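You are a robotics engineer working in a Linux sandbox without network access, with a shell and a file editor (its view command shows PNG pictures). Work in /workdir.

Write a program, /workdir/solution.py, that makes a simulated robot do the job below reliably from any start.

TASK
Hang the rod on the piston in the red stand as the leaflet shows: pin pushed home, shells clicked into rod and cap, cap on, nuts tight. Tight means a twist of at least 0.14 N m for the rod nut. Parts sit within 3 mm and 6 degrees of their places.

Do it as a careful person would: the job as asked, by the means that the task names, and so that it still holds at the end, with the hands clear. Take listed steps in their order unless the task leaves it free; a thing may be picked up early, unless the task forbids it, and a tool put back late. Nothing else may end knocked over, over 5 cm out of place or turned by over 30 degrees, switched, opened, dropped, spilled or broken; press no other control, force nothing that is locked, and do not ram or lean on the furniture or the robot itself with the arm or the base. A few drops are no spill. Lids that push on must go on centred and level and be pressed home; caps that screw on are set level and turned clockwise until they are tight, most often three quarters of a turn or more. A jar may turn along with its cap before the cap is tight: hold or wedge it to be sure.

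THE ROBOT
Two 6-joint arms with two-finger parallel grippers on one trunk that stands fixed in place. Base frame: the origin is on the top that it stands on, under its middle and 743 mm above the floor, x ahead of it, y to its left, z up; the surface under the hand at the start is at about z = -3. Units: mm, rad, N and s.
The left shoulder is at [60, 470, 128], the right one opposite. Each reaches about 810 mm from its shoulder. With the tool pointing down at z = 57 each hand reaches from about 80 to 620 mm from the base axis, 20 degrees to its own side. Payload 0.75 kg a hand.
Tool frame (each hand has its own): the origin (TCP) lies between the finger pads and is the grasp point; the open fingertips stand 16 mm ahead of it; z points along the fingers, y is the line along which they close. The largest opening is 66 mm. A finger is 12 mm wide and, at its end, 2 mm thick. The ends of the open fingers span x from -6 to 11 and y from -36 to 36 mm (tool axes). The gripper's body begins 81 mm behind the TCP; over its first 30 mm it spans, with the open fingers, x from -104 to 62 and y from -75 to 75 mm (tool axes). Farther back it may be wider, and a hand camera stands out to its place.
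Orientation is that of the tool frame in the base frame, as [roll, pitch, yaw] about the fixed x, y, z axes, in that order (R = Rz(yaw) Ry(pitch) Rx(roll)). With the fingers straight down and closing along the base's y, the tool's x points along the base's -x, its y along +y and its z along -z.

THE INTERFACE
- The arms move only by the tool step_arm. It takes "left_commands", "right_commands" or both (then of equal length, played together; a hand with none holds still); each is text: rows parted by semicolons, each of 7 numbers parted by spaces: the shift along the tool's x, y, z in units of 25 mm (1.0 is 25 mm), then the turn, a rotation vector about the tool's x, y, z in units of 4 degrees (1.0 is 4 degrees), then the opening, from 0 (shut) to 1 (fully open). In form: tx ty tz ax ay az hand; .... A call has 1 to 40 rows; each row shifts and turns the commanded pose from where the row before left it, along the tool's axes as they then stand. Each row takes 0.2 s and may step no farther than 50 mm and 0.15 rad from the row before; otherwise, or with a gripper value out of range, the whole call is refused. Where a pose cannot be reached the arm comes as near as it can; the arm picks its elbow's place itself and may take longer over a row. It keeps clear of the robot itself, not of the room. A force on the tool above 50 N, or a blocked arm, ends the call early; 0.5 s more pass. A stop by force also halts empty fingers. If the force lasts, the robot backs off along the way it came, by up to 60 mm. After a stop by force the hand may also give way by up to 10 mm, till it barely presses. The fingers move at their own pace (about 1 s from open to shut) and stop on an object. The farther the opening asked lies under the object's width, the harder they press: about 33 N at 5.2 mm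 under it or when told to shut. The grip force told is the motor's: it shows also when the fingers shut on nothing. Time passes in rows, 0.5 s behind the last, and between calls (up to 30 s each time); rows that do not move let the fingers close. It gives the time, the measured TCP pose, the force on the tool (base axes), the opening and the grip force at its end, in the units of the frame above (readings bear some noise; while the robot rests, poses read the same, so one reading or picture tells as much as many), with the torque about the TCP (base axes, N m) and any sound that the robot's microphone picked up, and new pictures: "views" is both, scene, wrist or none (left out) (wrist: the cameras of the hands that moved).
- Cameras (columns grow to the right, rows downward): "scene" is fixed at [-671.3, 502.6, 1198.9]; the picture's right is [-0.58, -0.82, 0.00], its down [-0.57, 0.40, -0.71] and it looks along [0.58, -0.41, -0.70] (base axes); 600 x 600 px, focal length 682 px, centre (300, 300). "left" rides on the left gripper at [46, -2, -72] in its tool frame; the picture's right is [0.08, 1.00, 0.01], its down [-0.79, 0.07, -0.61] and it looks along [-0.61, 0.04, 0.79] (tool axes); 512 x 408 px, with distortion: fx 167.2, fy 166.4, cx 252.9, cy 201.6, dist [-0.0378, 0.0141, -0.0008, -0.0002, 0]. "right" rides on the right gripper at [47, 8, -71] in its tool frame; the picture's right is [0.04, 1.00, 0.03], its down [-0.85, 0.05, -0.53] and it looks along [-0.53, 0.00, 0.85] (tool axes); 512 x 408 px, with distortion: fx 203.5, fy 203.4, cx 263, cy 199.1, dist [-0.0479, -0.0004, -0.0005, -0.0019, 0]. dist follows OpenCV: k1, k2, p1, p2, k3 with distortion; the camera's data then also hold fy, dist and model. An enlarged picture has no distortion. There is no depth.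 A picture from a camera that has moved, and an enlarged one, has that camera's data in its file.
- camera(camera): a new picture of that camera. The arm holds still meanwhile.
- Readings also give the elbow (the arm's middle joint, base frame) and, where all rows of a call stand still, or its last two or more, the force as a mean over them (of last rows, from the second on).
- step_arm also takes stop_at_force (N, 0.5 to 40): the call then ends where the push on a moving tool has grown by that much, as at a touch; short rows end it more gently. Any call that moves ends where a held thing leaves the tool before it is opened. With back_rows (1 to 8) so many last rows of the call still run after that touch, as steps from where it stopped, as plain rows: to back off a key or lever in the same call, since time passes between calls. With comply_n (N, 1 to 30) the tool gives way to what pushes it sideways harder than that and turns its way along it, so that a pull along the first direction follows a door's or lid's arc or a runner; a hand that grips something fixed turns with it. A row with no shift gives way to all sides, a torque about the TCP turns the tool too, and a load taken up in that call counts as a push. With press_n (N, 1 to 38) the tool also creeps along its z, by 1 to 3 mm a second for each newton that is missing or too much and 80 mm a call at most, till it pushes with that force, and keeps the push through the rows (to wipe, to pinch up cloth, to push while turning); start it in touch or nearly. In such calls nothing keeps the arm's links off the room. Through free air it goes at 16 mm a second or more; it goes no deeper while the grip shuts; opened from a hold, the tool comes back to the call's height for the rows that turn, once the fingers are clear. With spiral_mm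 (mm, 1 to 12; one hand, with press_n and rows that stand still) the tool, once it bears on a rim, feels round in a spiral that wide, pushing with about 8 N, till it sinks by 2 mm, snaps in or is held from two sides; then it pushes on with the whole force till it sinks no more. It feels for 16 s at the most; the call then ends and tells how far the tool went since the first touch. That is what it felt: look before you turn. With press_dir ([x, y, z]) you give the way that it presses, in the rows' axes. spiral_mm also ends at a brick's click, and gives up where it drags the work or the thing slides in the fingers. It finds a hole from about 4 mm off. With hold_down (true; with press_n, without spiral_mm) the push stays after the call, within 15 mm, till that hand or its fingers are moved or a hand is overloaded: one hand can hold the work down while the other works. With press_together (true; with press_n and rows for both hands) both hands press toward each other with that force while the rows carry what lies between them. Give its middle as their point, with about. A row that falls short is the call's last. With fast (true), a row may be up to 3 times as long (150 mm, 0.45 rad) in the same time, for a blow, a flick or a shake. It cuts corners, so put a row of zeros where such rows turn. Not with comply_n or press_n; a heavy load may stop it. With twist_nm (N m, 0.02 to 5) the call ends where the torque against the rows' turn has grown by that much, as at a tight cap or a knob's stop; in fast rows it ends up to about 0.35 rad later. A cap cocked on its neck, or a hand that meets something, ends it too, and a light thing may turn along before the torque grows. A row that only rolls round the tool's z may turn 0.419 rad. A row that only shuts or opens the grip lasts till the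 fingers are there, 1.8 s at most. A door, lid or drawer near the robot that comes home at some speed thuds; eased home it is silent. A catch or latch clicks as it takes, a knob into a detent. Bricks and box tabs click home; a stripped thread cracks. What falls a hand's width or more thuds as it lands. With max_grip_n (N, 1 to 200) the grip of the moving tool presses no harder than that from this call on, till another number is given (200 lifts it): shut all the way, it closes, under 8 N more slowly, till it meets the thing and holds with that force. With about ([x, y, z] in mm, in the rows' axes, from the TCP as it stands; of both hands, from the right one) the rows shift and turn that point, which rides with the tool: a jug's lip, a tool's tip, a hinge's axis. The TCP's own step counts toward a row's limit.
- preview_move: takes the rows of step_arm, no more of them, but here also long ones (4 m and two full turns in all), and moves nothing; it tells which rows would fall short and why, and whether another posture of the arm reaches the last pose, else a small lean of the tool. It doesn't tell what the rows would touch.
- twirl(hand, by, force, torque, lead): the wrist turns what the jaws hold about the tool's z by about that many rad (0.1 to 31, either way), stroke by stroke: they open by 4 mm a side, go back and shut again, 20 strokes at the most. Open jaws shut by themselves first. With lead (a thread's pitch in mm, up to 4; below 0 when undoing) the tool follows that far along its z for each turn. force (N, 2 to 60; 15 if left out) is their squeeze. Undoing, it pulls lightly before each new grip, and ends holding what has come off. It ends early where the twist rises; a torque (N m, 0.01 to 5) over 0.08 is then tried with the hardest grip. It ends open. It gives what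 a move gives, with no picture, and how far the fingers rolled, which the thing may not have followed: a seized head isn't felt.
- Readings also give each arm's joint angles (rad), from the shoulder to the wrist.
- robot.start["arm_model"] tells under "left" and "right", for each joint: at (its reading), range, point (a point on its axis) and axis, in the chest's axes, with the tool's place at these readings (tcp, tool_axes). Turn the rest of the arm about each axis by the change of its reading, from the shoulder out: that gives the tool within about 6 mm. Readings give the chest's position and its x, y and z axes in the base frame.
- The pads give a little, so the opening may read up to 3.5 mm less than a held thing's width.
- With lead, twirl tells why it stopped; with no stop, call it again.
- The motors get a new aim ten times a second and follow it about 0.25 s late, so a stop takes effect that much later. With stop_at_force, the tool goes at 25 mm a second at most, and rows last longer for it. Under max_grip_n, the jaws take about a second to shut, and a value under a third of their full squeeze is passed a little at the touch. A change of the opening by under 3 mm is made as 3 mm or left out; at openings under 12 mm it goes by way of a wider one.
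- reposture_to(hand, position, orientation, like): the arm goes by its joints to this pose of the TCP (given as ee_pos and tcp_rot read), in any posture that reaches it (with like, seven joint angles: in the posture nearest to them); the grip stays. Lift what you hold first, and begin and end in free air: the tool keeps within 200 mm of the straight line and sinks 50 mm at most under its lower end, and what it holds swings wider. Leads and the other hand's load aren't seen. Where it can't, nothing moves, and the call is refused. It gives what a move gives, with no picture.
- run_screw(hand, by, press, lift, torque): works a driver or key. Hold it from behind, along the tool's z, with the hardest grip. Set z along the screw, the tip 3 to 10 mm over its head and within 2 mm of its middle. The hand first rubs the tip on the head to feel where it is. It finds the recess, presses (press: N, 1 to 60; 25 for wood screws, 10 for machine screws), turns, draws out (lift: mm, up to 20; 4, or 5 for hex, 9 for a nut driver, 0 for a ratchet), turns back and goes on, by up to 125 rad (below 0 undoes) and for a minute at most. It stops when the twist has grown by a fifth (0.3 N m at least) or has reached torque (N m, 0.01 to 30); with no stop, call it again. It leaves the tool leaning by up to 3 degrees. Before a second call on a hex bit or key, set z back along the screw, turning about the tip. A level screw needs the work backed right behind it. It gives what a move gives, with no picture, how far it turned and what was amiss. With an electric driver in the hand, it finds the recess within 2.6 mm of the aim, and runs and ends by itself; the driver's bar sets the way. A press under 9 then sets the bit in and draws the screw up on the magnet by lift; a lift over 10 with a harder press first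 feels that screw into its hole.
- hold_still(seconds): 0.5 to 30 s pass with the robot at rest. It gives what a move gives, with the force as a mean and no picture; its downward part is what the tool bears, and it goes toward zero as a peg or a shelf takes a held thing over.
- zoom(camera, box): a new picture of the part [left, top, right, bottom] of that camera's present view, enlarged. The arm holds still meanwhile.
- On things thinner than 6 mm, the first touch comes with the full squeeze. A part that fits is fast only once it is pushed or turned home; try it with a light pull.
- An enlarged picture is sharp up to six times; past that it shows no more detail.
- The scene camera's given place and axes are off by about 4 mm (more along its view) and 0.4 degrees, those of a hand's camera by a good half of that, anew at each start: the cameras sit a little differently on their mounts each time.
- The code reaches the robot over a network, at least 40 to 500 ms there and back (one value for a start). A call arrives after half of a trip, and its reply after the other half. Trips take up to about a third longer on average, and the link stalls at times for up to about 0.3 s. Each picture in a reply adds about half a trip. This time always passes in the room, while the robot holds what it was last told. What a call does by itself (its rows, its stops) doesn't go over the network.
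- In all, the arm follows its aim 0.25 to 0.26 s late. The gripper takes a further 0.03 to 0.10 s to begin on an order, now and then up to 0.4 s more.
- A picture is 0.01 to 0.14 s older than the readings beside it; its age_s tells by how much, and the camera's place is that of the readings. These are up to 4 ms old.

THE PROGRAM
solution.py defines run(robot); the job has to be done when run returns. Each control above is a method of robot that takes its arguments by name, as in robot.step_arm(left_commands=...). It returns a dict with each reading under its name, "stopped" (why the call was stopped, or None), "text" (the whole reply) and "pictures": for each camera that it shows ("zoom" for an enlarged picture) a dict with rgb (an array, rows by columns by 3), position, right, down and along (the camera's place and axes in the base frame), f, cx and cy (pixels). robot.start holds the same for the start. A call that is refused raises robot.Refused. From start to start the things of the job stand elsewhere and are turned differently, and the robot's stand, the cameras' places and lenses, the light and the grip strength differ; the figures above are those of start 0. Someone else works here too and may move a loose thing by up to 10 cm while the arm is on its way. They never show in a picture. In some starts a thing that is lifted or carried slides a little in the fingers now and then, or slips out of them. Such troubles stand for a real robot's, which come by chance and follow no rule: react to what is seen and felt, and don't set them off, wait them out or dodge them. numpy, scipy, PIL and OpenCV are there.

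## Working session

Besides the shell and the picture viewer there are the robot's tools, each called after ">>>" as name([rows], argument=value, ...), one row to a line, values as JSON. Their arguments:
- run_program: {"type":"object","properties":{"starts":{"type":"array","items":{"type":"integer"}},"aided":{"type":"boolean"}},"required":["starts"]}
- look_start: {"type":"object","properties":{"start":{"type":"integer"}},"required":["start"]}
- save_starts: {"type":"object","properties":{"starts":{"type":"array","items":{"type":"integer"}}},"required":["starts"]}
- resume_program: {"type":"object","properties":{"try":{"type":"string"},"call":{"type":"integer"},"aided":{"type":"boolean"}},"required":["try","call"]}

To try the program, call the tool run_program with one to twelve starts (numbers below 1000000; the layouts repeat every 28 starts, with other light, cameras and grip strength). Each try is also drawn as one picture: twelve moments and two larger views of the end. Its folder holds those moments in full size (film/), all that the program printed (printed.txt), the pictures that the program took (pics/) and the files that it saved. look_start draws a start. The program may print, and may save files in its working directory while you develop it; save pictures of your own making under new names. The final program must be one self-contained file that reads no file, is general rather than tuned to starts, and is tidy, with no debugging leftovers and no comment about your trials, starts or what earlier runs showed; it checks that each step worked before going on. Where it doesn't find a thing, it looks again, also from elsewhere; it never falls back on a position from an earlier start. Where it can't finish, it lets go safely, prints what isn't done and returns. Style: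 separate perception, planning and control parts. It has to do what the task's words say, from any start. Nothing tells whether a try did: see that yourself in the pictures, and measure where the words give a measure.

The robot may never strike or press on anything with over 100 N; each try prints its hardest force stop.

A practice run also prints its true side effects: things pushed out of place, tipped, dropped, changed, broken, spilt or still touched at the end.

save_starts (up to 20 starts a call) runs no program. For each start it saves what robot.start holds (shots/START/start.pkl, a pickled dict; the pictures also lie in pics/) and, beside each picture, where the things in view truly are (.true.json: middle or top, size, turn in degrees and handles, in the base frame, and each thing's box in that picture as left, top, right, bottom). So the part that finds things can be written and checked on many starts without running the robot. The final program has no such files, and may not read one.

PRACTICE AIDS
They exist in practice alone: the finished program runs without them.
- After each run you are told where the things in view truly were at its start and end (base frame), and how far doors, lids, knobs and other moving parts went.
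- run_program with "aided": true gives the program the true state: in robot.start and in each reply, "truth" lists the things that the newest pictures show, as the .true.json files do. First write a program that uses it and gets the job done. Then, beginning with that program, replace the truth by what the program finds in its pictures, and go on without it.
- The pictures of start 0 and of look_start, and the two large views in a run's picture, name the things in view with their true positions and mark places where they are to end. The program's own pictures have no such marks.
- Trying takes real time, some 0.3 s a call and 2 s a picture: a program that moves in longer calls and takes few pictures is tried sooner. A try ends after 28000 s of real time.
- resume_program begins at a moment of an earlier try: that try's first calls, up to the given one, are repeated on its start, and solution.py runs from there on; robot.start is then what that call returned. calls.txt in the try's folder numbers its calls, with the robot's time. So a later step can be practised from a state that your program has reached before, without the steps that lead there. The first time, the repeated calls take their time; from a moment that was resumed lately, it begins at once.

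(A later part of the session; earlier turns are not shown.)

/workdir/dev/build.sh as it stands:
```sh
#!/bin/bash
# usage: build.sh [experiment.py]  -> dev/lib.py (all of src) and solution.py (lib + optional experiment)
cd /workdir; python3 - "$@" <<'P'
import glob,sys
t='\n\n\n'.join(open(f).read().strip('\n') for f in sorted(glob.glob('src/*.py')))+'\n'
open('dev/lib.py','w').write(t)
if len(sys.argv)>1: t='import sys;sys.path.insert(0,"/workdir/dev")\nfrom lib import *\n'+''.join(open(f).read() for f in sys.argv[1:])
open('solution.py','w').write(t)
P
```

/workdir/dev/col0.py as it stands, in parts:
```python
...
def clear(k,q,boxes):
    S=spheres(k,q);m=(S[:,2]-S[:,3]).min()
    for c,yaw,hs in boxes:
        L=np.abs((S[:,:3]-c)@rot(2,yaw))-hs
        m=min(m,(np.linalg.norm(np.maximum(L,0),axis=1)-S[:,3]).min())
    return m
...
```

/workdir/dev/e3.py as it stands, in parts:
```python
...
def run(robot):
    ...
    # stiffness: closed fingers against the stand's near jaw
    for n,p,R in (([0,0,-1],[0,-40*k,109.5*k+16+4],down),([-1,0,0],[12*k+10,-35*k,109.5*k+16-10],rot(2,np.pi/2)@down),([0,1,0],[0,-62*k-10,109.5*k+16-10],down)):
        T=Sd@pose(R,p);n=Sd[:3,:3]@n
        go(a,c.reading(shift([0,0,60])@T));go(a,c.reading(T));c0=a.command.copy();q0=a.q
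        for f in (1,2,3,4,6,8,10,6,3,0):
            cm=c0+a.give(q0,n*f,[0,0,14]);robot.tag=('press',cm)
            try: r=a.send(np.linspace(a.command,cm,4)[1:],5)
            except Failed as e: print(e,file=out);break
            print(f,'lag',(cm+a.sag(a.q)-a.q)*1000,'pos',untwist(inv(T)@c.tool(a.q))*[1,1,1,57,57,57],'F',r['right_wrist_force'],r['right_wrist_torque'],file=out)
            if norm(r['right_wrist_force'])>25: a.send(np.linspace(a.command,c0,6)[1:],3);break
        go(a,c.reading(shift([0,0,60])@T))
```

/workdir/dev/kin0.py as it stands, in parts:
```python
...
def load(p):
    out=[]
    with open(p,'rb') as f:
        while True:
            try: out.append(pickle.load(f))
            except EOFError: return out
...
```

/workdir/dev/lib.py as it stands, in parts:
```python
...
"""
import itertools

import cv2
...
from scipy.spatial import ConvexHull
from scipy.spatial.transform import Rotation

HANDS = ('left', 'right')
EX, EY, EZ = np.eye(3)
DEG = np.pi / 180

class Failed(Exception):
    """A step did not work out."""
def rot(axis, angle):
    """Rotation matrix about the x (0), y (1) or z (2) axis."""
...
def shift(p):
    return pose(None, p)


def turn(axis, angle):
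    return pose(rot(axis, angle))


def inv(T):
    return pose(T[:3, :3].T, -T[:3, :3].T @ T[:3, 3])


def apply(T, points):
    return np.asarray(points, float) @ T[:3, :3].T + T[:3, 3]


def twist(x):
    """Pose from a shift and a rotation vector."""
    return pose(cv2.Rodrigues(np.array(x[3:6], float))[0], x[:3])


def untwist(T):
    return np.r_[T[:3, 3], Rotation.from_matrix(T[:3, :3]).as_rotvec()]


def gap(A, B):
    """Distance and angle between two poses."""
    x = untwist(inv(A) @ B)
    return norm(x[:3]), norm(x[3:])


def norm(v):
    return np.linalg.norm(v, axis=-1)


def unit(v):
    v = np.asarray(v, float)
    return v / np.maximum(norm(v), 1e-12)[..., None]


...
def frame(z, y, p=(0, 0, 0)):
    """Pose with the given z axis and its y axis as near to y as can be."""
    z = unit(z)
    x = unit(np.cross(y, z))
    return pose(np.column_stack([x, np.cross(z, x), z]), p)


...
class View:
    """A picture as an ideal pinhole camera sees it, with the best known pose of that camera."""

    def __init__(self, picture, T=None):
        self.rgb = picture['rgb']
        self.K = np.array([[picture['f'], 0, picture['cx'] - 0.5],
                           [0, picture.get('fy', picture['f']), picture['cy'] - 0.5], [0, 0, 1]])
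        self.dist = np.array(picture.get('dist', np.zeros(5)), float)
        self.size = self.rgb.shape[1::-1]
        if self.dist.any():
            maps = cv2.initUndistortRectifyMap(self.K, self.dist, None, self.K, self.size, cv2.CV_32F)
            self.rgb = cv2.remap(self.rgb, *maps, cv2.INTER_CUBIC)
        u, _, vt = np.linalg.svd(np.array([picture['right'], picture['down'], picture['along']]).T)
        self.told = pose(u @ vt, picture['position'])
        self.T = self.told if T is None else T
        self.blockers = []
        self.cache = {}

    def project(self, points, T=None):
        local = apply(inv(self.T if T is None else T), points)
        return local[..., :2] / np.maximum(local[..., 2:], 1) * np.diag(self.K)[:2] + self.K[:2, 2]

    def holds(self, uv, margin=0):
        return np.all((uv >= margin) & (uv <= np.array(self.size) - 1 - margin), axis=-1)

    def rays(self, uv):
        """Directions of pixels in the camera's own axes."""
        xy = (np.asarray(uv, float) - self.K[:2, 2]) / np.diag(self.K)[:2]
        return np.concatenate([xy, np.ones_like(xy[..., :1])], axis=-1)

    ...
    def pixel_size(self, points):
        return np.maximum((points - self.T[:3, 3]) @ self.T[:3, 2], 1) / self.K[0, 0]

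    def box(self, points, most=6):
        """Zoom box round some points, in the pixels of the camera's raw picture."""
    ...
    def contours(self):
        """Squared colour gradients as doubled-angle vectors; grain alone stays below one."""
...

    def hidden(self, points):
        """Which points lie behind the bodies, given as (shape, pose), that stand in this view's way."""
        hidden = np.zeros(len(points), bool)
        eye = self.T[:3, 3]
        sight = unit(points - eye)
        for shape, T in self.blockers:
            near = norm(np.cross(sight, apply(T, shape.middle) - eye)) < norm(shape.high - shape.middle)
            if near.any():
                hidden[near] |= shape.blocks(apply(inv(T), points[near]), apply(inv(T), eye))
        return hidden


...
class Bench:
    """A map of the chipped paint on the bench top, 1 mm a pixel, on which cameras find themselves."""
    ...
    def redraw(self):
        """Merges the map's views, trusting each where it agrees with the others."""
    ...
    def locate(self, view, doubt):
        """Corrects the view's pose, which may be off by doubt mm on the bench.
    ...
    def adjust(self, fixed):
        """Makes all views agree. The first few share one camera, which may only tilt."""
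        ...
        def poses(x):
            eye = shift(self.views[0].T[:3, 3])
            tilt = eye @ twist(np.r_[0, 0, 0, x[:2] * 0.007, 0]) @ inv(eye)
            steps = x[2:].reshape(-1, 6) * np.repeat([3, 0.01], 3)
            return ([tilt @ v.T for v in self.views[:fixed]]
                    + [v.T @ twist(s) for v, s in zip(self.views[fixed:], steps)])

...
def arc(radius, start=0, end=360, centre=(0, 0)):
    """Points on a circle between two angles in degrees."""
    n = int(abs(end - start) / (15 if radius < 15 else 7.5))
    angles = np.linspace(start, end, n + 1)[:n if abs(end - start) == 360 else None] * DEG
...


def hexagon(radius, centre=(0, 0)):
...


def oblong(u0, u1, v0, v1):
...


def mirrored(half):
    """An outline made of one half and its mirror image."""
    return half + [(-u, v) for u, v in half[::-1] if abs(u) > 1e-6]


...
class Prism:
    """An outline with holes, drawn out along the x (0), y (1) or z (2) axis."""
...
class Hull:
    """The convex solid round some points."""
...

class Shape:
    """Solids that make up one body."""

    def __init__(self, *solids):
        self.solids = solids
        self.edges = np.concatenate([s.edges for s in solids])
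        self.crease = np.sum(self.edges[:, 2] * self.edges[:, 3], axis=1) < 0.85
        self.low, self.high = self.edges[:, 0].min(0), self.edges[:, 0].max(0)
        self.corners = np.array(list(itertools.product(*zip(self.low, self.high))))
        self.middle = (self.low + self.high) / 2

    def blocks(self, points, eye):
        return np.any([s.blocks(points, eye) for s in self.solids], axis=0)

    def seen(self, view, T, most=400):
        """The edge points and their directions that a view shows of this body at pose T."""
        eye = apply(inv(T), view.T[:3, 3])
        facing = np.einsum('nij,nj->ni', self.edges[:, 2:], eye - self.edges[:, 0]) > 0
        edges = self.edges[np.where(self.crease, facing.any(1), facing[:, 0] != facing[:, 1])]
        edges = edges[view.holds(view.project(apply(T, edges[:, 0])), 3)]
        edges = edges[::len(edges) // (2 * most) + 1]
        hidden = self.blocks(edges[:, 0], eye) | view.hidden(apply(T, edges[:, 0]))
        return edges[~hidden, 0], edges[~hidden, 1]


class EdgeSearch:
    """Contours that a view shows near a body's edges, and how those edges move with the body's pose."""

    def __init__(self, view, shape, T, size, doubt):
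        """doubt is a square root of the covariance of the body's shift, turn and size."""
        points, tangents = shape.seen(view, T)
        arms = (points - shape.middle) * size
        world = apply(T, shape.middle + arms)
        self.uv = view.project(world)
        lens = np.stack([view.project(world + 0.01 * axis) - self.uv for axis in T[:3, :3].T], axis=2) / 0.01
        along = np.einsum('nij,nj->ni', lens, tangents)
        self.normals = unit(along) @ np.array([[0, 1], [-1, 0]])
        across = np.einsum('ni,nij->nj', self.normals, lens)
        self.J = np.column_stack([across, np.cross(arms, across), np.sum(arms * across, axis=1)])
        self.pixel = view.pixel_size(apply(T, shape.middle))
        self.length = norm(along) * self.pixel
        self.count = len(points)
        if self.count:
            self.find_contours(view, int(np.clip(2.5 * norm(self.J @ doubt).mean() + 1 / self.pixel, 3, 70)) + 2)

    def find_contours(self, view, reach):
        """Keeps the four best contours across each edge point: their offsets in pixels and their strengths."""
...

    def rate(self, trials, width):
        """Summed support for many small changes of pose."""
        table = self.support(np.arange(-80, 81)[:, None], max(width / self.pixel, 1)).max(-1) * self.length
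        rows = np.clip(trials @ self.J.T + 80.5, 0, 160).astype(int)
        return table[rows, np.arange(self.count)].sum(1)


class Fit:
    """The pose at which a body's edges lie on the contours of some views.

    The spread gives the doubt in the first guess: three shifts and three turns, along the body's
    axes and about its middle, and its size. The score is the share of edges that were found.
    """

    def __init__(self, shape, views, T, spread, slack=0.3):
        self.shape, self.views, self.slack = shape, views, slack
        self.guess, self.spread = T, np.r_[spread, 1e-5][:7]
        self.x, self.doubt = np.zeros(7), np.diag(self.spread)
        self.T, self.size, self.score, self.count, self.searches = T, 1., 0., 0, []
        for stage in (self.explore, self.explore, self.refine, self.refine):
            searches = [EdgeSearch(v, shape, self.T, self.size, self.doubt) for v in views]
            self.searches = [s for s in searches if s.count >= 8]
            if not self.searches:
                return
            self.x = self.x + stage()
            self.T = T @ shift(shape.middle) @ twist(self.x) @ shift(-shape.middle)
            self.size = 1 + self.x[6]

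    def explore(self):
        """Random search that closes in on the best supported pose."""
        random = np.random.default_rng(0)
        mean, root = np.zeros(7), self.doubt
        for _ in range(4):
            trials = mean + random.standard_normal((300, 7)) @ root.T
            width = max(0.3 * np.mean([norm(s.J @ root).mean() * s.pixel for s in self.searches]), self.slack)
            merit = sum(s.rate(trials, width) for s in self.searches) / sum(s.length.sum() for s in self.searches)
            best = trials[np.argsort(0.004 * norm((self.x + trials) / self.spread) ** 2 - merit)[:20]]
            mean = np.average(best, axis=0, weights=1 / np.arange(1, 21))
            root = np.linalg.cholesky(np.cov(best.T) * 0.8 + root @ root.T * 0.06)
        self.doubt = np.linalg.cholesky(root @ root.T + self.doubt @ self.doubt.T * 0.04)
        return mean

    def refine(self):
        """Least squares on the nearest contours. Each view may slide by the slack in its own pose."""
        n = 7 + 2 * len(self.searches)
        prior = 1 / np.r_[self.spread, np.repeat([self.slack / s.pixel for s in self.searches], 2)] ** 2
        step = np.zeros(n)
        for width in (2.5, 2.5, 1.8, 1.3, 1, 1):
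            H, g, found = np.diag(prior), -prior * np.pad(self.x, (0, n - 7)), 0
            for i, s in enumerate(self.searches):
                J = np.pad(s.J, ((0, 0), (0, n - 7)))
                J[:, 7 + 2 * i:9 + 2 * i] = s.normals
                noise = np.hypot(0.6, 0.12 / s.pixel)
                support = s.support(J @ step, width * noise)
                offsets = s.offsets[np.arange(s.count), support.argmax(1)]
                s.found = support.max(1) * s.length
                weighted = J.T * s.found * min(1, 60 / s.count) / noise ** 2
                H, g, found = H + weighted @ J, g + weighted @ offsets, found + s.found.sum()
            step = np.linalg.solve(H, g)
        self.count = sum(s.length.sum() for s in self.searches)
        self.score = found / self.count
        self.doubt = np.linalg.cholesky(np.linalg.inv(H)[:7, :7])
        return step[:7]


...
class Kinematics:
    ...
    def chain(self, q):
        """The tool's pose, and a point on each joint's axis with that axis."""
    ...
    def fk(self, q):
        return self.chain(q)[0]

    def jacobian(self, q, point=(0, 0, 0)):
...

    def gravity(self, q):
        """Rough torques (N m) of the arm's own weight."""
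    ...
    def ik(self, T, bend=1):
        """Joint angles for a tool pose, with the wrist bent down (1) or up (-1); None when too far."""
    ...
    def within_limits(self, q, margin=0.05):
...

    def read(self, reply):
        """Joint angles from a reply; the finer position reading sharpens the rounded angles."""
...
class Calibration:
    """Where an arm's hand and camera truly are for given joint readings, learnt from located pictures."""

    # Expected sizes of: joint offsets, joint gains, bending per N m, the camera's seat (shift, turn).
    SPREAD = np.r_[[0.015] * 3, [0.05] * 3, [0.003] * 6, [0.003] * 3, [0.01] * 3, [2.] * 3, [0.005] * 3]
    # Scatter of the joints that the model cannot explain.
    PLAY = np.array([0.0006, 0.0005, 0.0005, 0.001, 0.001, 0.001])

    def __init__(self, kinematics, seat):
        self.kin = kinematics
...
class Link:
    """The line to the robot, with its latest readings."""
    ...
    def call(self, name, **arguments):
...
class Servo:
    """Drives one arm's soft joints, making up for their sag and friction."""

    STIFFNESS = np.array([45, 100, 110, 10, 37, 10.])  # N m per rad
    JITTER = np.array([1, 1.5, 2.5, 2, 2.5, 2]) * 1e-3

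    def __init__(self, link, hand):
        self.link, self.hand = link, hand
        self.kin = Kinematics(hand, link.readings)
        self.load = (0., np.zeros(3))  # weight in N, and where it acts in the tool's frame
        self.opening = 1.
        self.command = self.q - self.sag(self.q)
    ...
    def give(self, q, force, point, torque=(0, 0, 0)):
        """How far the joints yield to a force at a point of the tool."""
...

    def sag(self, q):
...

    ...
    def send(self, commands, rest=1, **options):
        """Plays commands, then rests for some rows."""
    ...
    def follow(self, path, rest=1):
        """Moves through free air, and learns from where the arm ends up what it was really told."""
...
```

```bash
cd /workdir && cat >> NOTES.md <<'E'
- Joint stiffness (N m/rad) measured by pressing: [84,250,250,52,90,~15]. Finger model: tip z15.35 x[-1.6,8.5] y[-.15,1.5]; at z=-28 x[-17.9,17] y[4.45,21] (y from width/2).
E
python3 - <<'E'
s=open('src/11_shapes.py').read()
a=s.index("class Shape:")
s=s[:a]+'''class Shape:
    """Solids that make up one body."""

    def __init__(self, *solids, size=1.):
        self.solids, self.size = solids, size
        self.edges = np.concatenate([s.edges for s in solids])
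        self.edges[:, 0] *= size
        self.crease = np.sum(self.edges[:, 2] * self.edges[:, 3], axis=1) < 0.8
        self.boxes = size * np.array([[s.edges[:, 0].min(0), s.edges[:, 0].max(0)] for s in solids])
        self.low, self.high = self.boxes[:, 0].min(0), self.boxes[:, 1].max(0)
        self.corners = corners(self.low, self.high)
        self.middle = (self.low + self.high) / 2

    def blocks(self, points, eye):
        return np.any([s.blocks(points / self.size, eye / self.size) for s in self.solids], axis=0)

    def seen(self, view, T, most=400):
        """The edge points and their directions that a view shows of this body at pose T."""
        eye = apply(inv(T), view.T[:3, 3])
        facing = np.einsum('nij,nj->ni', self.edges[:, 2:], eye - self.edges[:, 0]) > 0
        edges = self.edges[np.where(self.crease, facing.any(1), facing[:, 0] != facing[:, 1])]
        edges = edges[view.holds(view.project(apply(T, edges[:, 0])), 3)]
        edges = edges[::len(edges) // (2 * most) + 1]
        edges = edges[~self.blocks(edges[:, 0], eye)]
        edges = edges[~view.hidden(apply(T, edges[:, 0]), self)]
        return edges[:, 0], edges[:, 1]
'''
s=s.replace('''def mirrored(half):''','''def corners(low, high):
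    return np.array(list(itertools.product(*zip(low, high))), float)


def mirrored(half):''')
open('src/11_shapes.py','w').write(s)

s=open('src/10_view.py').read()
s=s.replace('''    def hidden(self, points):
        """Which points lie behind the bodies, given as (shape, pose), that stand in this view's way."""''','''    def slid(self, pixels):
        """This view with all that it expects to see shifted in the picture."""
        view = copy.copy(self)
        view.K = self.K.copy()
        view.K[:2, 2] += pixels
        return view

    def hidden(self, points, owner=None):
        """Which points lie behind other bodies, given as (shape, pose), that stand in this view's way."""''').replace("            if near.any():","            if shape is not owner and near.any():")
open('src/10_view.py','w').write(s)
s=open('src/00_head.py').read()
s=s.replace("import itertools\n","import copy\nimport itertools\nfrom collections import namedtuple\n").replace("from scipy.spatial.transform","from scipy.spatial.distance import cdist\nfrom scipy.spatial.transform")
s=s.replace('''def gap(A, B):''','''def between(A, B, share):
    """The pose part of the way from A to B."""
    return A @ twist(untwist(inv(A) @ B) * share)


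def gap(A, B):''')
open('src/00_head.py','w').write(s)

s=open('src/12_edges.py').read()
a=s.index("class Fit:");b=s.index("    def explore")
s=s[:a]+'''class Fit:
    """The pose at which a body's edges lie on the contours of some views.

    The spread gives the doubt in the first guess: three shifts and three turns, along the body's
    axes and about a pivot, and its size. Each view may itself be off by slack mm; the views come
    back set right. The score is the share of the edges that were found.
    """

    def __init__(self, shape, views, T, spread, slack=0.3, pivot=None):
        self.shape, self.views, self.slack = shape, list(views), slack
        self.pivot = shape.middle if pivot is None else np.asarray(pivot, float)
        self.spread = np.r_[spread, 1e-5][:7]
        self.x, self.doubt = np.zeros(7), np.diag(self.spread)
        self.T, self.size, self.score, self.count = T, 1., 0., 0
        for stage in (self.explore, self.explore, self.register, self.refine, self.refine):
            searches = [EdgeSearch(self, index) for index in range(len(views))]
            self.searches = [s for s in searches if s.count >= 8]
            if not self.searches:
                return
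            self.x = self.x + stage()
            self.T = T @ shift(self.pivot) @ twist(self.x) @ shift(-self.pivot)
            self.size = 1 + self.x[6]

'''+s[b:]
s=s.replace('''    def refine(self):
        """Least squares on the nearest contours. Each view may slide by the slack in its own pose."""
        n = 7 + 2 * len(self.searches)''','''    def register(self):
        """Slides each view on its own to where it suits the body best."""
        grid = np.mgrid[-2.5:2.6:0.25, -2.5:2.6:0.25].reshape(2, -1).T
        for s in self.searches:
            slides = grid * self.slack / s.pixel
            merit = s.rate(slides @ s.normals.T, 0.3) / s.length.sum() - 0.006 * norm(grid) ** 2
            self.slide(s.index, slides[np.argmax(merit)])
        return np.zeros(7)

    def slide(self, index, pixels):
        self.views[index] = self.views[index].slid(pixels)
        self.slides[index] += pixels

    def refine(self):
        """Least squares on the nearest contours."""
        so_far = np.concatenate([self.x] + [self.slides[s.index] for s in self.searches])
        n = len(so_far)''').replace("-prior * np.pad(self.x, (0, n - 7))","-prior * so_far").replace('''        self.count = sum(s.length''','''        for s, pixels in zip(self.searches, step[7:].reshape(-1, 2)):
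            self.slide(s.index, pixels)
        self.count = sum(s.length''').replace("self.x, self.doubt = np.zeros(7), np.diag(self.spread)","self.x, self.doubt, self.slides = np.zeros(7), np.diag(self.spread), np.zeros((len(views), 2))")
s=s.replace("s.rate(trials, width) for s in self.searches) / sum(s.length.sum() for s in self.searches)","s.rate(trials @ s.J.T, width) for s in self.searches) / length").replace("        mean, root = np.zeros(7), self.doubt\n","        mean, root, length = np.zeros(7), self.doubt, sum(s.length.sum() for s in self.searches)\n")
s=s.replace('''    def rate(self, trials, width):
        """Summed support for many small changes of pose."""''','''    def rate(self, moves, width):
        """Summed support for many sets of moves."""''').replace("np.clip(trials @ self.J.T + 80.5","np.clip(moves + 80.5")
s=s.replace('''    def __init__(self, view, shape, T, size, doubt):
        """doubt is a square root of the covariance of the body's shift, turn and size."""
        points, tangents = shape.seen(view, T)
        arms = (points - shape.middle) * size
        world = apply(T, shape.middle + arms)
        self.uv = view.project(world)''','''    def __init__(self, fit, index):
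        view, T = fit.views[index], fit.T
        points, tangents = fit.shape.seen(view, T)
        self.index, self.points, self.count = index, points, len(points)
        if not self.count:
            return
        arms = (points - fit.pivot) * fit.size
        world = apply(T, fit.pivot + arms)
        self.uv = view.project(world)''').replace('''        self.pixel = view.pixel_size(apply(T, shape.middle))
        self.length = norm(along) * self.pixel
        self.count = len(points)
        if self.count:
            self.find_contours(view, int(np.clip(2.5 * norm(self.J @ doubt).mean() + 1 / self.pixel, 3, 70)) + 2)''','''        self.pixel = np.median(view.pixel_size(world))
        self.length = np.minimum(norm(along) * self.pixel, 1)
        reach = 2.5 * norm(self.J @ fit.doubt).mean() + (0.4 + 2.5 * fit.slack) / self.pixel
        self.find_contours(view, int(np.clip(reach, 3, 70)) + 2)''')
open('src/12_edges.py','w').write(s)

s=open('src/30_arm.py').read()
s=s.replace("np.array([45, 100, 110, 10, 37, 10.])","np.array([84, 250, 250, 52, 90, 20.])")
open('src/30_arm.py','w').write(s)
E
cat > src/13_parts.py <<'E'
# Measures of a kit of size 1. Each part's x runs along the pin; z points from the piston to the nuts.
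BORE_HEIGHT, BOSS_FACE = 41.9, 30.9
ROD_LENGTH, STUD_OFFSET, STUD_TOP = 124.5, 30.35, 157.6
PIN_HALF, PIN_RADIUS = 29.9, 9.45
SHELL_RADIUS, LUG_HEIGHT, CAP_HEIGHT = 22.8, 23.6, 30.7
NUT_HEIGHT, PLATE_HEIGHT = 12.1, 12.


def both_sides(solids):
    return [solid for side in (-1, 1) for solid in solids(side)]


def stand_solids():
    """The stand with the piston, from the bench up. The pin goes in along +x, up to the circlip."""
    bore = (0, BORE_HEIGHT)
    jaw = [(49.8, 91.7), (49.8, 109.5), (16.7, 109.5), (13.7, 106.5), (13.7, 97.6)]
    return [Prism(2, (1.4, 10.55), oblong(-54.7, 54.7, -74.6, 74.6)),
            Prism(2, (11.3, 22.8), arc(46.3), arc(38.9)),
            Prism(0, (BOSS_FACE, 32.25), arc(10.8, centre=bore), arc(7.55, centre=bore))] + both_sides(lambda s: [
                Prism(0, (11.7 * s, BOSS_FACE * s), mirrored([(20.85, 27.2), (20.85, 51.7), (11.05, 58.35)]),
                      arc(10.75, centre=bore)),
                Prism(2, (27.2, 65.7), arc(37.9, 37.5 * s, 142.5 * s) + arc(33.7, 142.5 * s, 37.5 * s)),
                Prism(0, (-12, 12), [(s * y, z) for y, z in jaw]),
                Prism(2, (11.3, 109.5), oblong(-11.8, 11.8, 49.9 * s, 61.65 * s)),
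                *[Prism(2, (13.4, 17.7), hexagon(5.05, (x, 63.7 * s))) for x in (-43.8, 43.8)]])


def rod_solids():
    """The rod, from the middle of its small end."""
    big_end = [(13.7, 90.8), (22.8, 96.3), (37.9, 108.5), (37.9, ROD_LENGTH)] + arc(22.85, 0, -90, (0, ROD_LENGTH))
    return [Prism(0, (-11.05, 11.05), arc(13.05), arc(10.6)),
            Prism(0, (-10.4, 10.4), mirrored(big_end)),
            Prism(0, (-3, 3), mirrored([(7.05, 11), (10.7, 90.8)]))] + both_sides(lambda s: [
                Prism(0, (-8.95, 8.95), [(7.05 * s, 11), (10 * s, 9), (13.7 * s, 90.8), (10.7 * s, 90.8)]),
                Prism(2, (ROD_LENGTH, 142.5), arc(3.8, centre=(0, STUD_OFFSET * s))),
                Prism(2, (142.5, 156.6), arc(3.8, centre=(0, STUD_OFFSET * s)))])


def pin_solids():
    return [Prism(0, (-28.95, 28.95), arc(PIN_RADIUS)), Prism(0, (-PIN_HALF, PIN_HALF), arc(8.47), arc(5.3))]


def shell_solids():
    """A shell, from the middle of its circle, open toward +z."""
    return [Prism(0, (-9.5, 9.5), arc(SHELL_RADIUS, 0, -180) + arc(20.7, -180, 0))]


def cap_solids():
    """The cap, placed like a shell."""
    ring = mirrored([(11.1, -CAP_HEIGHT), (22.9, -20.5)] + arc(22.85, 0, -90))
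    return [Prism(0, (-10.45, 10.45), ring)] + both_sides(lambda s: [
        Prism(2, (-LUG_HEIGHT, 0), mirrored([(10.35, 22.9 * s), (10.35, 35 * s), (6.9, 37.75 * s)]),
              arc(4.2, centre=(0, STUD_OFFSET * s)))])


def nut_solids():
    """A nut, from the underside of its flange, with two flats facing along x."""
    return [Prism(2, (0, 1.5), arc(7.55), arc(4.3)), Prism(2, (1.5, 11.4), hexagon(7.5), arc(4.3)),
            Prism(2, (11.4, NUT_HEIGHT), hexagon(6.9), arc(4.3))]


def box_solid(low, high):
    return Hull(corners(low, high))


def finger_solid(side, width=0., margin=0.):
    """The front of a finger in the tool's frame."""
    outline = [(-1.6 - margin, 15.35 + margin, -0.15, 1.5), (8.5 + margin, 15.35 + margin, -0.15, 1.5),
               (17 + margin, -28, 4.45, 21), (-17.9 - margin, -28, 4.45, 21)]
    return Hull([(x, side * (width / 2 + y), z) for x, z, inner, outer in outline
                 for y in (inner - margin / 2, outer + margin)])


TIP = np.array([3.45, 0, 15.35])
FINGERS = {side: Shape(finger_solid(side, margin=0.8),
                       Hull([(x, side * y, z) for x, z in ((-19, -28), (19, -28), (29, -44), (29, -75), (-28, -75),
                                                           (-28, -50)) for y in (4.5, 27)])) for side in (-1, 1)}
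PALM = Shape(box_solid((-20, -77, -102), (20, 77, -73)), box_solid((-116, -23, -140), (13, 23, -94)),
             box_solid((-35, -35, -220), (35, 35, -133)))
HAND_CAMERA = Shape(box_solid((-10, -10, -20), (10, 30, -1)))
LINK = Shape(box_solid((-32, -32, -30), (32, 32, 330)))
MAST = Shape(Prism(2, (0, 500), arc(18)))
MAST_POSE = frame([-156, 0, 470], EY, [0, 0, 100])
MAST_FOOT = Shape(Prism(2, (0, 47), arc(50)), box_solid((-35, -35, 47), (35, 35, 100)))


class Part:
    """A thing on the bench and where it was last known to be."""

    def __init__(self, name, solids, weight=0., balance=(0, 0, 0), twins=()):
        self.name, self.solids = name, solids
        self.twins = [np.eye(4), *twins]  # turns after which it looks the same
        self.unit_load = weight, np.array(balance, float)
        self.T = None
        self.resize(1.)

    def resize(self, size):
        self.size, self.shape = size, Shape(*self.solids, size=size)
        self.weight, self.balance = self.unit_load[0] * size ** 3, self.unit_load[1] * size
        points = self.shape.edges[:, 0]
        self.outline = points[np.unique(np.round(points / 9), axis=0, return_index=True)[1]]

    def corners(self):
        return apply(self.T, self.shape.corners)

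    def middle(self):
        return apply(self.T, self.shape.middle)


class Kit:
    """The parts of the job. They all come in one size."""

    def __init__(self):
        half_turn = [turn(2, np.pi)]
        self.size = 1.
        self.stand = Part('stand', stand_solids(), twins=half_turn)
        self.rod = Part('rod', rod_solids(), 3.5, (0, 0, 78), half_turn)
        self.pin = Part('pin', pin_solids(), 0.9, twins=half_turn)
        self.cap = Part('cap', cap_solids(), 1.6, (0, 0, -17), half_turn)
        self.shells = [Part('shell', shell_solids(), 0.2, (0, 0, -14), half_turn) for _ in range(2)]
        self.nuts = [Part('nut', nut_solids(), 0.1, (0, 0, 6), [turn(2, i * np.pi / 3) for i in range(1, 6)])
                     for _ in range(2)]
        self.loose = [self.rod, self.pin, self.cap, *self.shells, *self.nuts]

    def resize(self, size):
        self.size = size
        for part in [self.stand, *self.loose]:
            part.resize(size)

    def bore(self):
        return self.stand.T @ shift(EZ * BORE_HEIGHT * self.size)

    def big_end(self):
        """The big end's middle in the rod's frame."""
        return shift(EZ * ROD_LENGTH * self.size)

    def stud(self, side, height=STUD_TOP):
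        """A place on a stud in the rod's frame."""
        return shift(np.array([0, side * STUD_OFFSET, height]) * self.size)
E
cat > src/21_calibration.py <<'E'
class Calibration:
    """Where an arm's hand and camera truly are for given joint readings, learnt from pictures."""

    # Expected sizes of: joint offsets, joint gains, bending per N m, the camera's seat (shift, turn).
    SPREAD = np.r_[[0.015] * 3, [0.05] * 3, [0.003] * 6, [0.003] * 3, [0.01] * 3, [2.] * 3, [0.005] * 3]
    # Scatter of the joints that the model cannot explain.
    PLAY = np.array([0.0006, 0.0005, 0.0005, 0.001, 0.001, 0.001])

    def __init__(self, kinematics, seat):
        self.kin = kinematics
        self.told_seat = seat
        self.x, self.certainty = np.zeros(len(self.SPREAD)), np.eye(len(self.SPREAD))

    def error(self, q, x=None):
        p = (self.x if x is None else x) * self.SPREAD
        return p[:6] + p[6:12] * q + p[12:18] * self.kin.gravity(q)

    def seat(self, x=None):
        """The camera's pose in the tool's frame."""
        return self.told_seat @ twist(((self.x if x is None else x) * self.SPREAD)[18:])

    def tool(self, q, x=None):
        return self.kin.fk(q + self.error(q, x))

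    def reading(self, T, bend=1):
        """The joint readings at which the tool truly has this pose, or None."""
        true = self.kin.ik(T, bend)
        if not self.kin.within_limits(true, -0.1):
            return None
        q = true - self.error(true - self.x[:6] * self.SPREAD[:6])
        return q if self.kin.within_limits(q) else None

    def camera_misfit(self, q, camera, information):
        """The misfit, as a function of the unknowns, with a camera pose that was found on the bench."""
        axes = (self.kin.fk(q) @ self.told_seat)[:3, :3].T
        J = np.kron(np.eye(2), axes) @ self.kin.jacobian(q, self.told_seat[:3, 3]) * self.PLAY
        scatter = J @ J.T + 4 * np.linalg.inv(information.T @ information) + np.diag(np.repeat([0.1, 3e-4], 3) ** 2)
        weight = np.linalg.inv(np.linalg.cholesky(scatter))
        return lambda x, remap=np.asarray: weight @ untwist(inv(self.tool(q, x) @ self.seat(x)) @ remap(camera))

    def fingertip_misfit(self, seen):
        """The misfit with the fingertips' place as seen in the camera's own axes."""
        return lambda x: (apply(self.seat(x), seen) - TIP) / 0.2

    def doubts(self, x):
        return self.certainty @ (x - self.x)

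    def learn(self, misfit):
        """Takes in one observation, unless it is far from all that is known."""
        fit = least_squares(lambda x: np.r_[self.doubts(x), misfit(x)], self.x, method='lm', ftol=1e-4)
        if fit.cost < 40:
            self.x, self.certainty = fit.x, np.linalg.qr(fit.jac, mode='r')
        return fit.cost < 40


def tie_bench_to_arms(bench, sightings):
    """Shifts, turns and scales the bench map to suit both arms' kinematics, and calibrates them.

    sightings gives, for each calibration, its (joint readings, located view, information).
    """
    spread = np.array([10, 10, 10, 0.01, 0.01])
    misfits = {c: [c.camera_misfit(q, view.T, information) for q, view, information in rows]
               for c, rows in sightings.items()}

    def remap(g):
        dx, dy, dz, yaw, growth = g * spread
        origin = np.array([200, 0, bench.z])
        return lambda T: (pose(rot(2, yaw), origin + [dx, dy, dz])
                          @ pose(T[:3, :3], (T[:3, 3] - origin) * (1 + growth)))

    def residuals(x):
        rows = [x[:5]]
        for c, own in zip(misfits, np.split(x[5:], len(misfits))):
            rows += [c.doubts(own)] + [misfit(own, remap(x[:5])) for misfit in misfits[c]]
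        return np.concatenate(rows)

    start = np.concatenate([np.zeros(5)] + [c.x for c in misfits])
    start = least_squares(residuals, start, method='lm', ftol=1e-2).x
    g = least_squares(residuals, start, loss='soft_l1', f_scale=3, max_nfev=6).x[:5]
    for view in bench.views:
        view.T = remap(g)(view.T)
    bench.z += g[2] * spread[2]
    for c, rows in sightings.items():
        for q, view, information in rows:
            c.learn(c.camera_misfit(q, view.T, information))
E
cat > src/22_space.py <<'E'
def block(T, low, high, radius=0.):
    """A box at pose T, widened by a radius round its own z."""
    middle = (np.array(low) + high) / 2
    return np.r_[inv(T @ shift(middle))[:3].ravel(), high - middle, radius]


def part_blocks(part):
    return [block(part.T, *box) for box in part.shape.boxes]


def robot_blocks(shoulders):
    """The mast with its foot, and the arms' bases."""
    level = np.eye(4)
    blocks = [block(level, (0, 0, 0), (0, 0, 46), 48), block(level, (-30, -26, 0), (30, 26, 62), 6),
              block(level, (0, 0, 0), (0, 0, 100), 33), block(MAST_POSE, (0, 0, 0), (0, 0, 800), 18)]
    for x, y, _ in shoulders:
        at = shift([x, y, 0])
        blocks += [block(at, (0, 0, 0), (0, 0, 85), 65), block(at, (0, 0, 0), (0, 0, 160), 55),
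                   block(at, (-200, -105, -20), (105, 105, 12)), block(at, (-200, -50, 0), (0, 50, 70))]
    return blocks


def block_distances(blocks, balls):
    """Clearance between each ball (x, y, z, radius) and each block."""
    frames = blocks[:, :12].reshape(-1, 4)
    d = np.abs(balls[:, :3] @ frames[:, :3].T + frames[:, 3]).reshape(len(balls), -1, 3) - blocks[:, 12:15]

    def join(a, b):
        return np.where((a > 0) & (b > 0), np.sqrt(a * a + b * b), np.maximum(a, b))
    return join(join(d[..., 0], d[..., 1]) - blocks[:, 15], d[..., 2]) - balls[:, 3:]


def ball_clearance(a, b):
    return np.min(cdist(a[:, :3], b[:, :3]) - a[:, 3:] - b[:, 3], initial=1000)


def placed(T, balls):
    return np.column_stack([apply(T, balls[:, :3]), balls[:, 3]])


def finger_balls(width):
    """Points on the fingers' edges, in the tool's frame."""
    z = np.array([15.35, 8, 0, -9, -19, -30, -42, -55])
    xs = [np.interp(z, [-50, -34, 15.35], x) for x in ([-27, -20.5, -1.6], [0, 0, 3.5], [28.5, 19, 8.5])]
    inner, outer = 0.1 * (15.35 - z), np.interp(z, [-55, -33, 15.35], [27.5, 24, 1.5])
    lines = [(xs[0], inner), (xs[2], inner)] + [(x, outer) for x in xs]
    return np.vstack([np.column_stack([x, side * (width / 2 + y), z, (15.35 - z) / 25])
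                      for side in (-1, 1) for x, y in lines])


def hand_balls(seat):
    """The gripper's rail, motor, camera bracket and camera, in the tool's frame."""
    return np.array([(x, y, -88, 20) for x in (-8, 8) for y in np.linspace(-64, 64, 7)]
                    + [(x, y, -99, 16) for x in (-26, 20) for y in (-35, 0, 35)]
                    + [(-22, 0, -115, 31), (0, 0, -118, 30), (-55, 0, -122, 23)]
                    + [(x, y, z, 23) for x, z in ((-78, -121), (-100, -112)) for y in (-9, 9)]
                    + [(*apply(seat, [0, 0, -11]), 16)])


def link_balls(points, T):
    """The wrist, the forearm and the upper arm."""
    shoulder, elbow, wrist = points[1:4]
    runs = ((wrist + T[:3, 2] * 50, wrist, [42] * 3), (wrist * 0.85 + elbow * 0.15, elbow, [38, 38, 32, 32, 32, 36, 50]),
            (elbow * 0.85 + shoulder * 0.15, elbow * 0.4 + shoulder * 0.6, [40] * 4))
    return np.vstack([np.column_stack([np.linspace(a, b, len(radii)), radii]) for a, b, radii in runs])


class Space:
    """What one arm, with its fingers at some width and perhaps a load, has to keep clear of.

    Only the fingers and the load may come up to the blocks that are there to be touched.
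    """

    SWEEP = np.array([520, 520, 420, 220, 220, 120])  # mm that the hand moves per rad of each joint

    def __init__(self, calibration, blocks, touched, balls, width, load=()):
        self.cal, self.kin = calibration, calibration.kin
        self.blocks, self.hard, self.balls = np.array(blocks + touched), len(blocks), balls
        self.hand = hand_balls(calibration.seat())
        self.tips = np.vstack([finger_balls(width), np.pad(np.reshape(load, (-1, 3)), ((0, 0), (0, 1)))])

    def body(self, q):
        """Balls that cover the hand, the links, and the fingers with their load."""
        T, points, _ = self.kin.chain(q + self.cal.error(q))
        return placed(T, self.hand), link_balls(points, T), placed(T, self.tips)

    def clearance(self, q):
        hand, links, tips = self.body(q)
        own = ball_clearance(np.vstack([hand, tips]), links[3:]) + 12
        return min(block_distances(self.blocks, np.vstack([hand, links[:-2]])).min(),
                   block_distances(self.blocks[:self.hard], tips).min(),
                   ball_clearance(np.vstack([hand, links, tips]), self.balls), 3 * own)

    def strain(self, q):
        """Cost of a posture: near the joints' ends, with a straight wrist or stretched out."""
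        room = np.minimum(q - self.kin.low, self.kin.high - q)
        return (np.sum(np.maximum(1 - room / 0.25, 0)) * 2 + max(1 - abs(q[4]) / 0.4, 0) * 4
                + max(0.9 - q[2], 0) * 3 + 0.15 * abs(q[3]) + 0.05 * abs(q[5]) + 0.2 * (q[4] < 0))

    def rate(self, poses):
        """Cost of passing through some tool poses in one posture, and the joints at the first."""
        best = np.inf, None
        for bend in (1, -1):
            joints = list(itertools.takewhile(lambda q: q is not None, (self.cal.reading(T, bend) for T in poses)))
            if len(joints) < len(poses) or np.abs(np.diff(joints, axis=0)).max(initial=0) > 0.8:
                continue
            cost = max(self.strain(q) for q in joints)
            if cost < best[0]:
                room = min(self.clearance(q) for q in joints)
                cost += 6 * np.exp(-room / 5) + 0.5 * np.exp(-room / 25)
                if room > -4 and cost < best[0]:
                    best = cost, joints[0]
        return best

    def route(self, start, goal, margin=22):
        """Corners of a clear path through joint space; it needs less room close to its ends."""
        ends = [(q, self.clearance(q) - 3) for q in (start, goal)]

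        def reach(a, b):
            """The farthest clear point on the way from a to b."""
            length, done, last = max(norm((b - a) * self.SWEEP), 1e-6), 0., a
            while True:
                q = b if done >= length else a + (b - a) * done / length
                spare = self.clearance(q) - min([margin] + [c + 0.1 * norm((q - e) * self.SWEEP) for e, c in ends])
                if spare < 0:
                    return last
                if q is b:
                    return b
                done, last = done + max(spare, 7), q

        corners_ = self.connect(start, goal, reach)
        route = [start]
        while len(corners_) > 1:
            skip = next(i for i in range(len(corners_) - 1, 0, -1) if i == 1 or reach(corners_[0], corners_[i]) is corners_[i])
            corners_ = corners_[skip:]
            route.append(corners_[0])
        return route

    def connect(self, start, goal, reach):
        """Grows a tree of clear moves from each end until the two meet."""
        if reach(start, goal) is goal:
            return [start, goal]
        random = np.random.default_rng(1)
        trees = [[start]], [[goal]]
        for attempt in range(240):
            near, far = trees[attempt % 2], trees[1 - attempt % 2]
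            if attempt < 6:
                end = near[0][0]
                aim = self.cal.reading(shift(EZ * 50 * (1 + attempt // 2)) @ self.cal.tool(end), np.sign(end[4]))
            else:
                aim = start + (goal - start) * random.random() - np.array([0, 0.5, 0.1, 0, 0, 0]) * random.random()
                aim = aim + random.standard_normal(6) * (0.1 + attempt / 200)
            if not self.kin.within_limits(aim, 0.1):
                continue
            grown = []
            for tree in (near, far):
                branch = min(tree, key=lambda path: norm((path[-1] - aim) * self.SWEEP))
                aim = reach(branch[-1], aim)
                grown.append(branch + [aim])
                tree.append(grown[-1])
            if grown[0][-1] is grown[1][-1]:
                path = grown[0] + grown[1][-2::-1]
                return path if path[0] is start else path[::-1]
        raise Failed(f'the {self.kin.hand} arm finds no clear way')


def eased(route):
    """Rows of joint angles along a route, slow at each corner."""
    rows = []
    for a, b in zip(route, route[1:]):
        count = int(max(norm((b - a) * Space.SWEEP) / 34, np.abs(b - a).max() / 0.1)) + 2
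        t = np.linspace(0, 1, count + 1)[1:]
        rows += list(a + np.outer(0.35 * t + 0.65 * (1 - np.cos(np.pi * t)) / 2, b - a))
    return rows
E
cat > src/23_grasps.py <<'E'
Grasp = namedtuple('Grasp', 'T width cost')  # the tool's pose in the part's frame
Choice = namedtuple('Choice', 'cost arm grasp T q')  # T: the part's pose; q: the joints where the move begins


def pinches(point, approach, closing, width, cost=0.):
    """The two grasps that put the fingertips at a point of the part."""
    return [Grasp(frame(approach, side * closing, point) @ shift(-TIP), width, cost) for side in (1, -1)]


def leaning(axis, degrees):
    """Straight down, but turned about an axis."""
    return rot(axis, degrees * DEG) @ -EZ


def fitting_grasps(part):
    """Grasps with which a part can be put in its place."""
    k = part.size
    if part.name == 'rod':
        groups = [pinches(np.array([-3, 0, 77.5]) * k, leaning(1, 90 - lean), EY, 26 * k, abs(lean - 10) / 30)
                  for lean in (0, 10, 20)]
    elif part.name == 'pin':
        groups = [pinches(-9 * k * EX + 6 * leaning(1, -lean), leaning(1, -lean), EY, 2 * PIN_RADIUS * k, lean / 60)
                  for lean in (10, 20, 30, 40)]
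    elif part.name == 'shell':
        groups = [pinches(leaning(0, lean) * 22.2 * k, leaning(0, lean), EX, 19 * k, abs(lean) / 10)
                  for lean in (0, 15, -15, 30, -30)]
    elif part.name == 'cap':
        groups = [pinches(-24.5 * k * EZ, -leaning(0, lean), EX, 20.9 * k, abs(lean) / 15) for lean in (0, 20, -20)]
    else:
        groups = [[Grasp(frame(-EZ, EX, (NUT_HEIGHT * k - 6 + TIP[2]) * EZ), 13 * k, 0.)]]
    return sum(groups, [])


def lifting_grasps(part):
    """Further grasps, good for picking a part up and passing it to the other hand."""
    k = part.size
    groups = []
    if part.name == 'cap':
        groups = [pinches(np.array([0, 18, -22]) * k, leaning(0, lean), EX, 20.9 * k, abs(lean) / 60)
                  for lean in (0, -20, -40, 20)]
    return sum(groups, [])


def backed(T, distance):
    """A tool pose drawn back along the fingers."""
    return T @ shift(-distance * EZ)
E
cat > src/31_hand.py <<'E'
class Arm(Servo):
    """An arm that moves its tool to true poses, and what it holds."""

    def __init__(self, link, hand):
        super().__init__(link, hand)
        self.lens = View(link.readings['pictures'][hand])
        self.cal = Calibration(self.kin, inv(self.kin.fk(self.q)) @ self.lens.told)
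        self.home = np.array([0, -0.35, 1.45, 0, 1.85, 0])
        self.held, self.hold = None, None  # the part in the fingers, and its pose in the tool's frame

    def pose(self):
        return self.cal.tool(self.q)

    def camera(self):
        return self.pose() @ self.cal.seat()

    def line(self, T, step):
        """Joint readings along the straight way to a pose, in steps of so many mm."""
        start, bend = self.pose(), np.sign(self.q[4] + self.cal.error(self.q)[4])
        length, angle = gap(start, T)
        count = int(max(length, angle * 150) / step) + 1
        path = [self.cal.reading(between(start, T, (i + 1) / count), bend) for i in range(count)]
        if any(q is None for q in path) or np.abs(np.diff([self.q, *path], axis=0)).max() > 0.6:
            raise Failed(f'the {self.hand} arm cannot move straight there')
        return path

    def slide(self, T, step=8):
        self.follow(self.line(T, step))

    def settle(self, T, point=TIP, loose=EZ, tolerance=0.35, tries=9):
        """Nudges the arm until a point of the tool is where pose T has it; the loose direction matters less."""
        for attempt in range(tries):
            now = self.pose()
            error, angle = apply(T, point) - apply(now, point), gap(now, T)[1]
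            if max(norm(error - 0.6 * loose * (error @ loose)) / tolerance, angle / 0.01) < 1 + attempt / 8:
                return
            move = np.zeros(6) if angle < 0.008 else self.line(T, 1000)[-1] - self.q
            move[3:] *= abs(move[3:]) > 0.003
            J = self.kin.jacobian(self.q + self.cal.error(self.q), point)[:3]
            move[:3] = np.linalg.solve(J[:, :3], error - J[:, 3:] @ move[3:])
            move[:3] *= abs(move[:3]) * norm(J[:, :3].T) > tolerance / 2
            self.follow([self.q + move], rest=0)

    def push(self, T, direction, force, point=TIP, step=3., done=lambda: False):
        """Feeds the tool along a direction toward pose T, as long as this force brings it on.

        Returns how many mm are still missing. The arm is left pressing.
        """
        def missing():
            return (apply(T, point) - apply(self.pose(), point)) @ direction

        effort, stalls = 0., 0
        for _ in range(60):
            before = missing()
            if before < 0.4 or done():
                break
            advance = min(before, step if effort == 0 else 2.)
            aim = shift((advance - before) * direction) @ T
            aim = between(aim, shift(advance * direction) @ self.pose(), 0.5 if effort else 0.2)
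            lead = self.give(self.q, direction, point)
            softness = direction @ self.kin.jacobian(self.q, point)[:3] @ lead
            commands = self.commands(self.line(aim, 2.1))
            self.send([c + effort * lead for c in commands], rest=int(effort > 0))
            gained = before - missing()
            if gained > advance + 1.5:
                effort = max(effort - (gained - advance) / softness / 2, 0)
            elif gained < 0.4 * advance:
                stalls += effort >= force and gained < 0.3
                if stalls == 2:
                    break
                effort = min(1.4 * effort + 1.5, force)
        return missing()

    def relax(self):
        """Stops pressing."""
        self.send(np.linspace(self.command, self.q - self.sag(self.q), 4)[1:])

    def set_fingers(self, width):
        opening = float(np.clip(width / MAX_WIDTH, 0, 1))
        if opening != self.opening:
            self.opening = opening
            self.send([], rest=3)

    def carry(self, part, hold=None):
        """Notes what the fingers hold, if anything, and how."""
        self.held, self.hold = part, hold
        self.load = (0., np.zeros(3)) if part is None else (part.weight, apply(hold, part.balance))
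E
sed -i 's/^DEG = np.pi \/ 180/DEG = np.pi \/ 180\nMAX_WIDTH = 66.5/' src/00_head.py
cat > src/32_cell.py <<'E'
class Cell:
    """The robot and what it knows of its workplace: it looks, and it moves clear of things."""

    # Poses from which the hands' cameras survey the bench: bearing toward the other arm, distance from
    # the shoulder, and the tool's lean outward, lean to the side and roll.
    SURVEY = ((15, 270, 0, 0, 0), (45, 330, 0, -15, 0), (72, 400, 8, 0, 0), (55, 400, 12, 20, 90),
              (35, 400, 18, -20, -90), (60, 330, 25, 0, 130), (65, 220, -8, 10, -45))
    SAFE_HEIGHT = 335

    def __init__(self, robot):
        self.link = Link(robot)
        self.arms = [Arm(self.link, hand) for hand in HANDS]
        self.scene = View(robot.start['pictures']['scene'])
        self.bench, self.kit = Bench(), Kit()
        self.furniture = []

    def other(self, arm):
        return self.arms[arm is self.arms[0]]

    def things(self):
        """All that is known to stand on the bench or to be in a hand."""
        for arm in self.arms:
            if arm.held:
                arm.held.T = arm.pose() @ arm.hold
        return [p for p in (self.kit.stand, *self.kit.loose, *self.furniture) if p.T is not None]

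    def space(self, arm, width=None, touching=(), carrying=None, alone=False):
        """The arm's surroundings. carrying is (part, hold); alone leaves the other arm out."""
        part, hold = carrying or (arm.held, arm.hold)
        other = self.other(arm)
        things = [p for p in self.things() if p is not part and not (alone and p is other.held)]
        top = [block(np.eye(4), (-900, -1500, -100), (1500, 1500, self.bench.z))]
        hard = robot_blocks([a.kin.shoulder for a in self.arms]) + ([] if touching else top)
        hard += [b for p in things if p not in touching for b in part_blocks(p)]
        touched = top + [b for p in things if p in touching for b in part_blocks(p)]
        balls = np.vstack(Space(other.cal, [], [], None, other.width).body(other.home if alone else other.q))
        return Space(arm.cal, hard, touched, balls, arm.width if width is None else width,
                     apply(hold, part.outline) if part else ())

    def travel(self, arm, q):
        """Takes an arm to some joint readings; an empty arm that is in the way goes home first."""
        other = self.other(arm)
        if not other.held and norm(other.q - other.home) > 0.1 and q is not arm.home:
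            if ball_clearance(np.vstack(self.space(arm).body(q)), self.space(arm).balls) < 70:
                self.travel(other, other.home)
        if norm(q - arm.q) > 0.01:
            arm.follow(eased(self.space(arm).route(arm.q, q)))

    def blockers(self, looker):
        """The bodies that may stand in a camera's way, as (shape, pose)."""
        bodies = [(p.shape, p.T) for p in self.things()] + [(MAST, MAST_POSE), (MAST_FOOT, np.eye(4))]
        for arm in self.arms:
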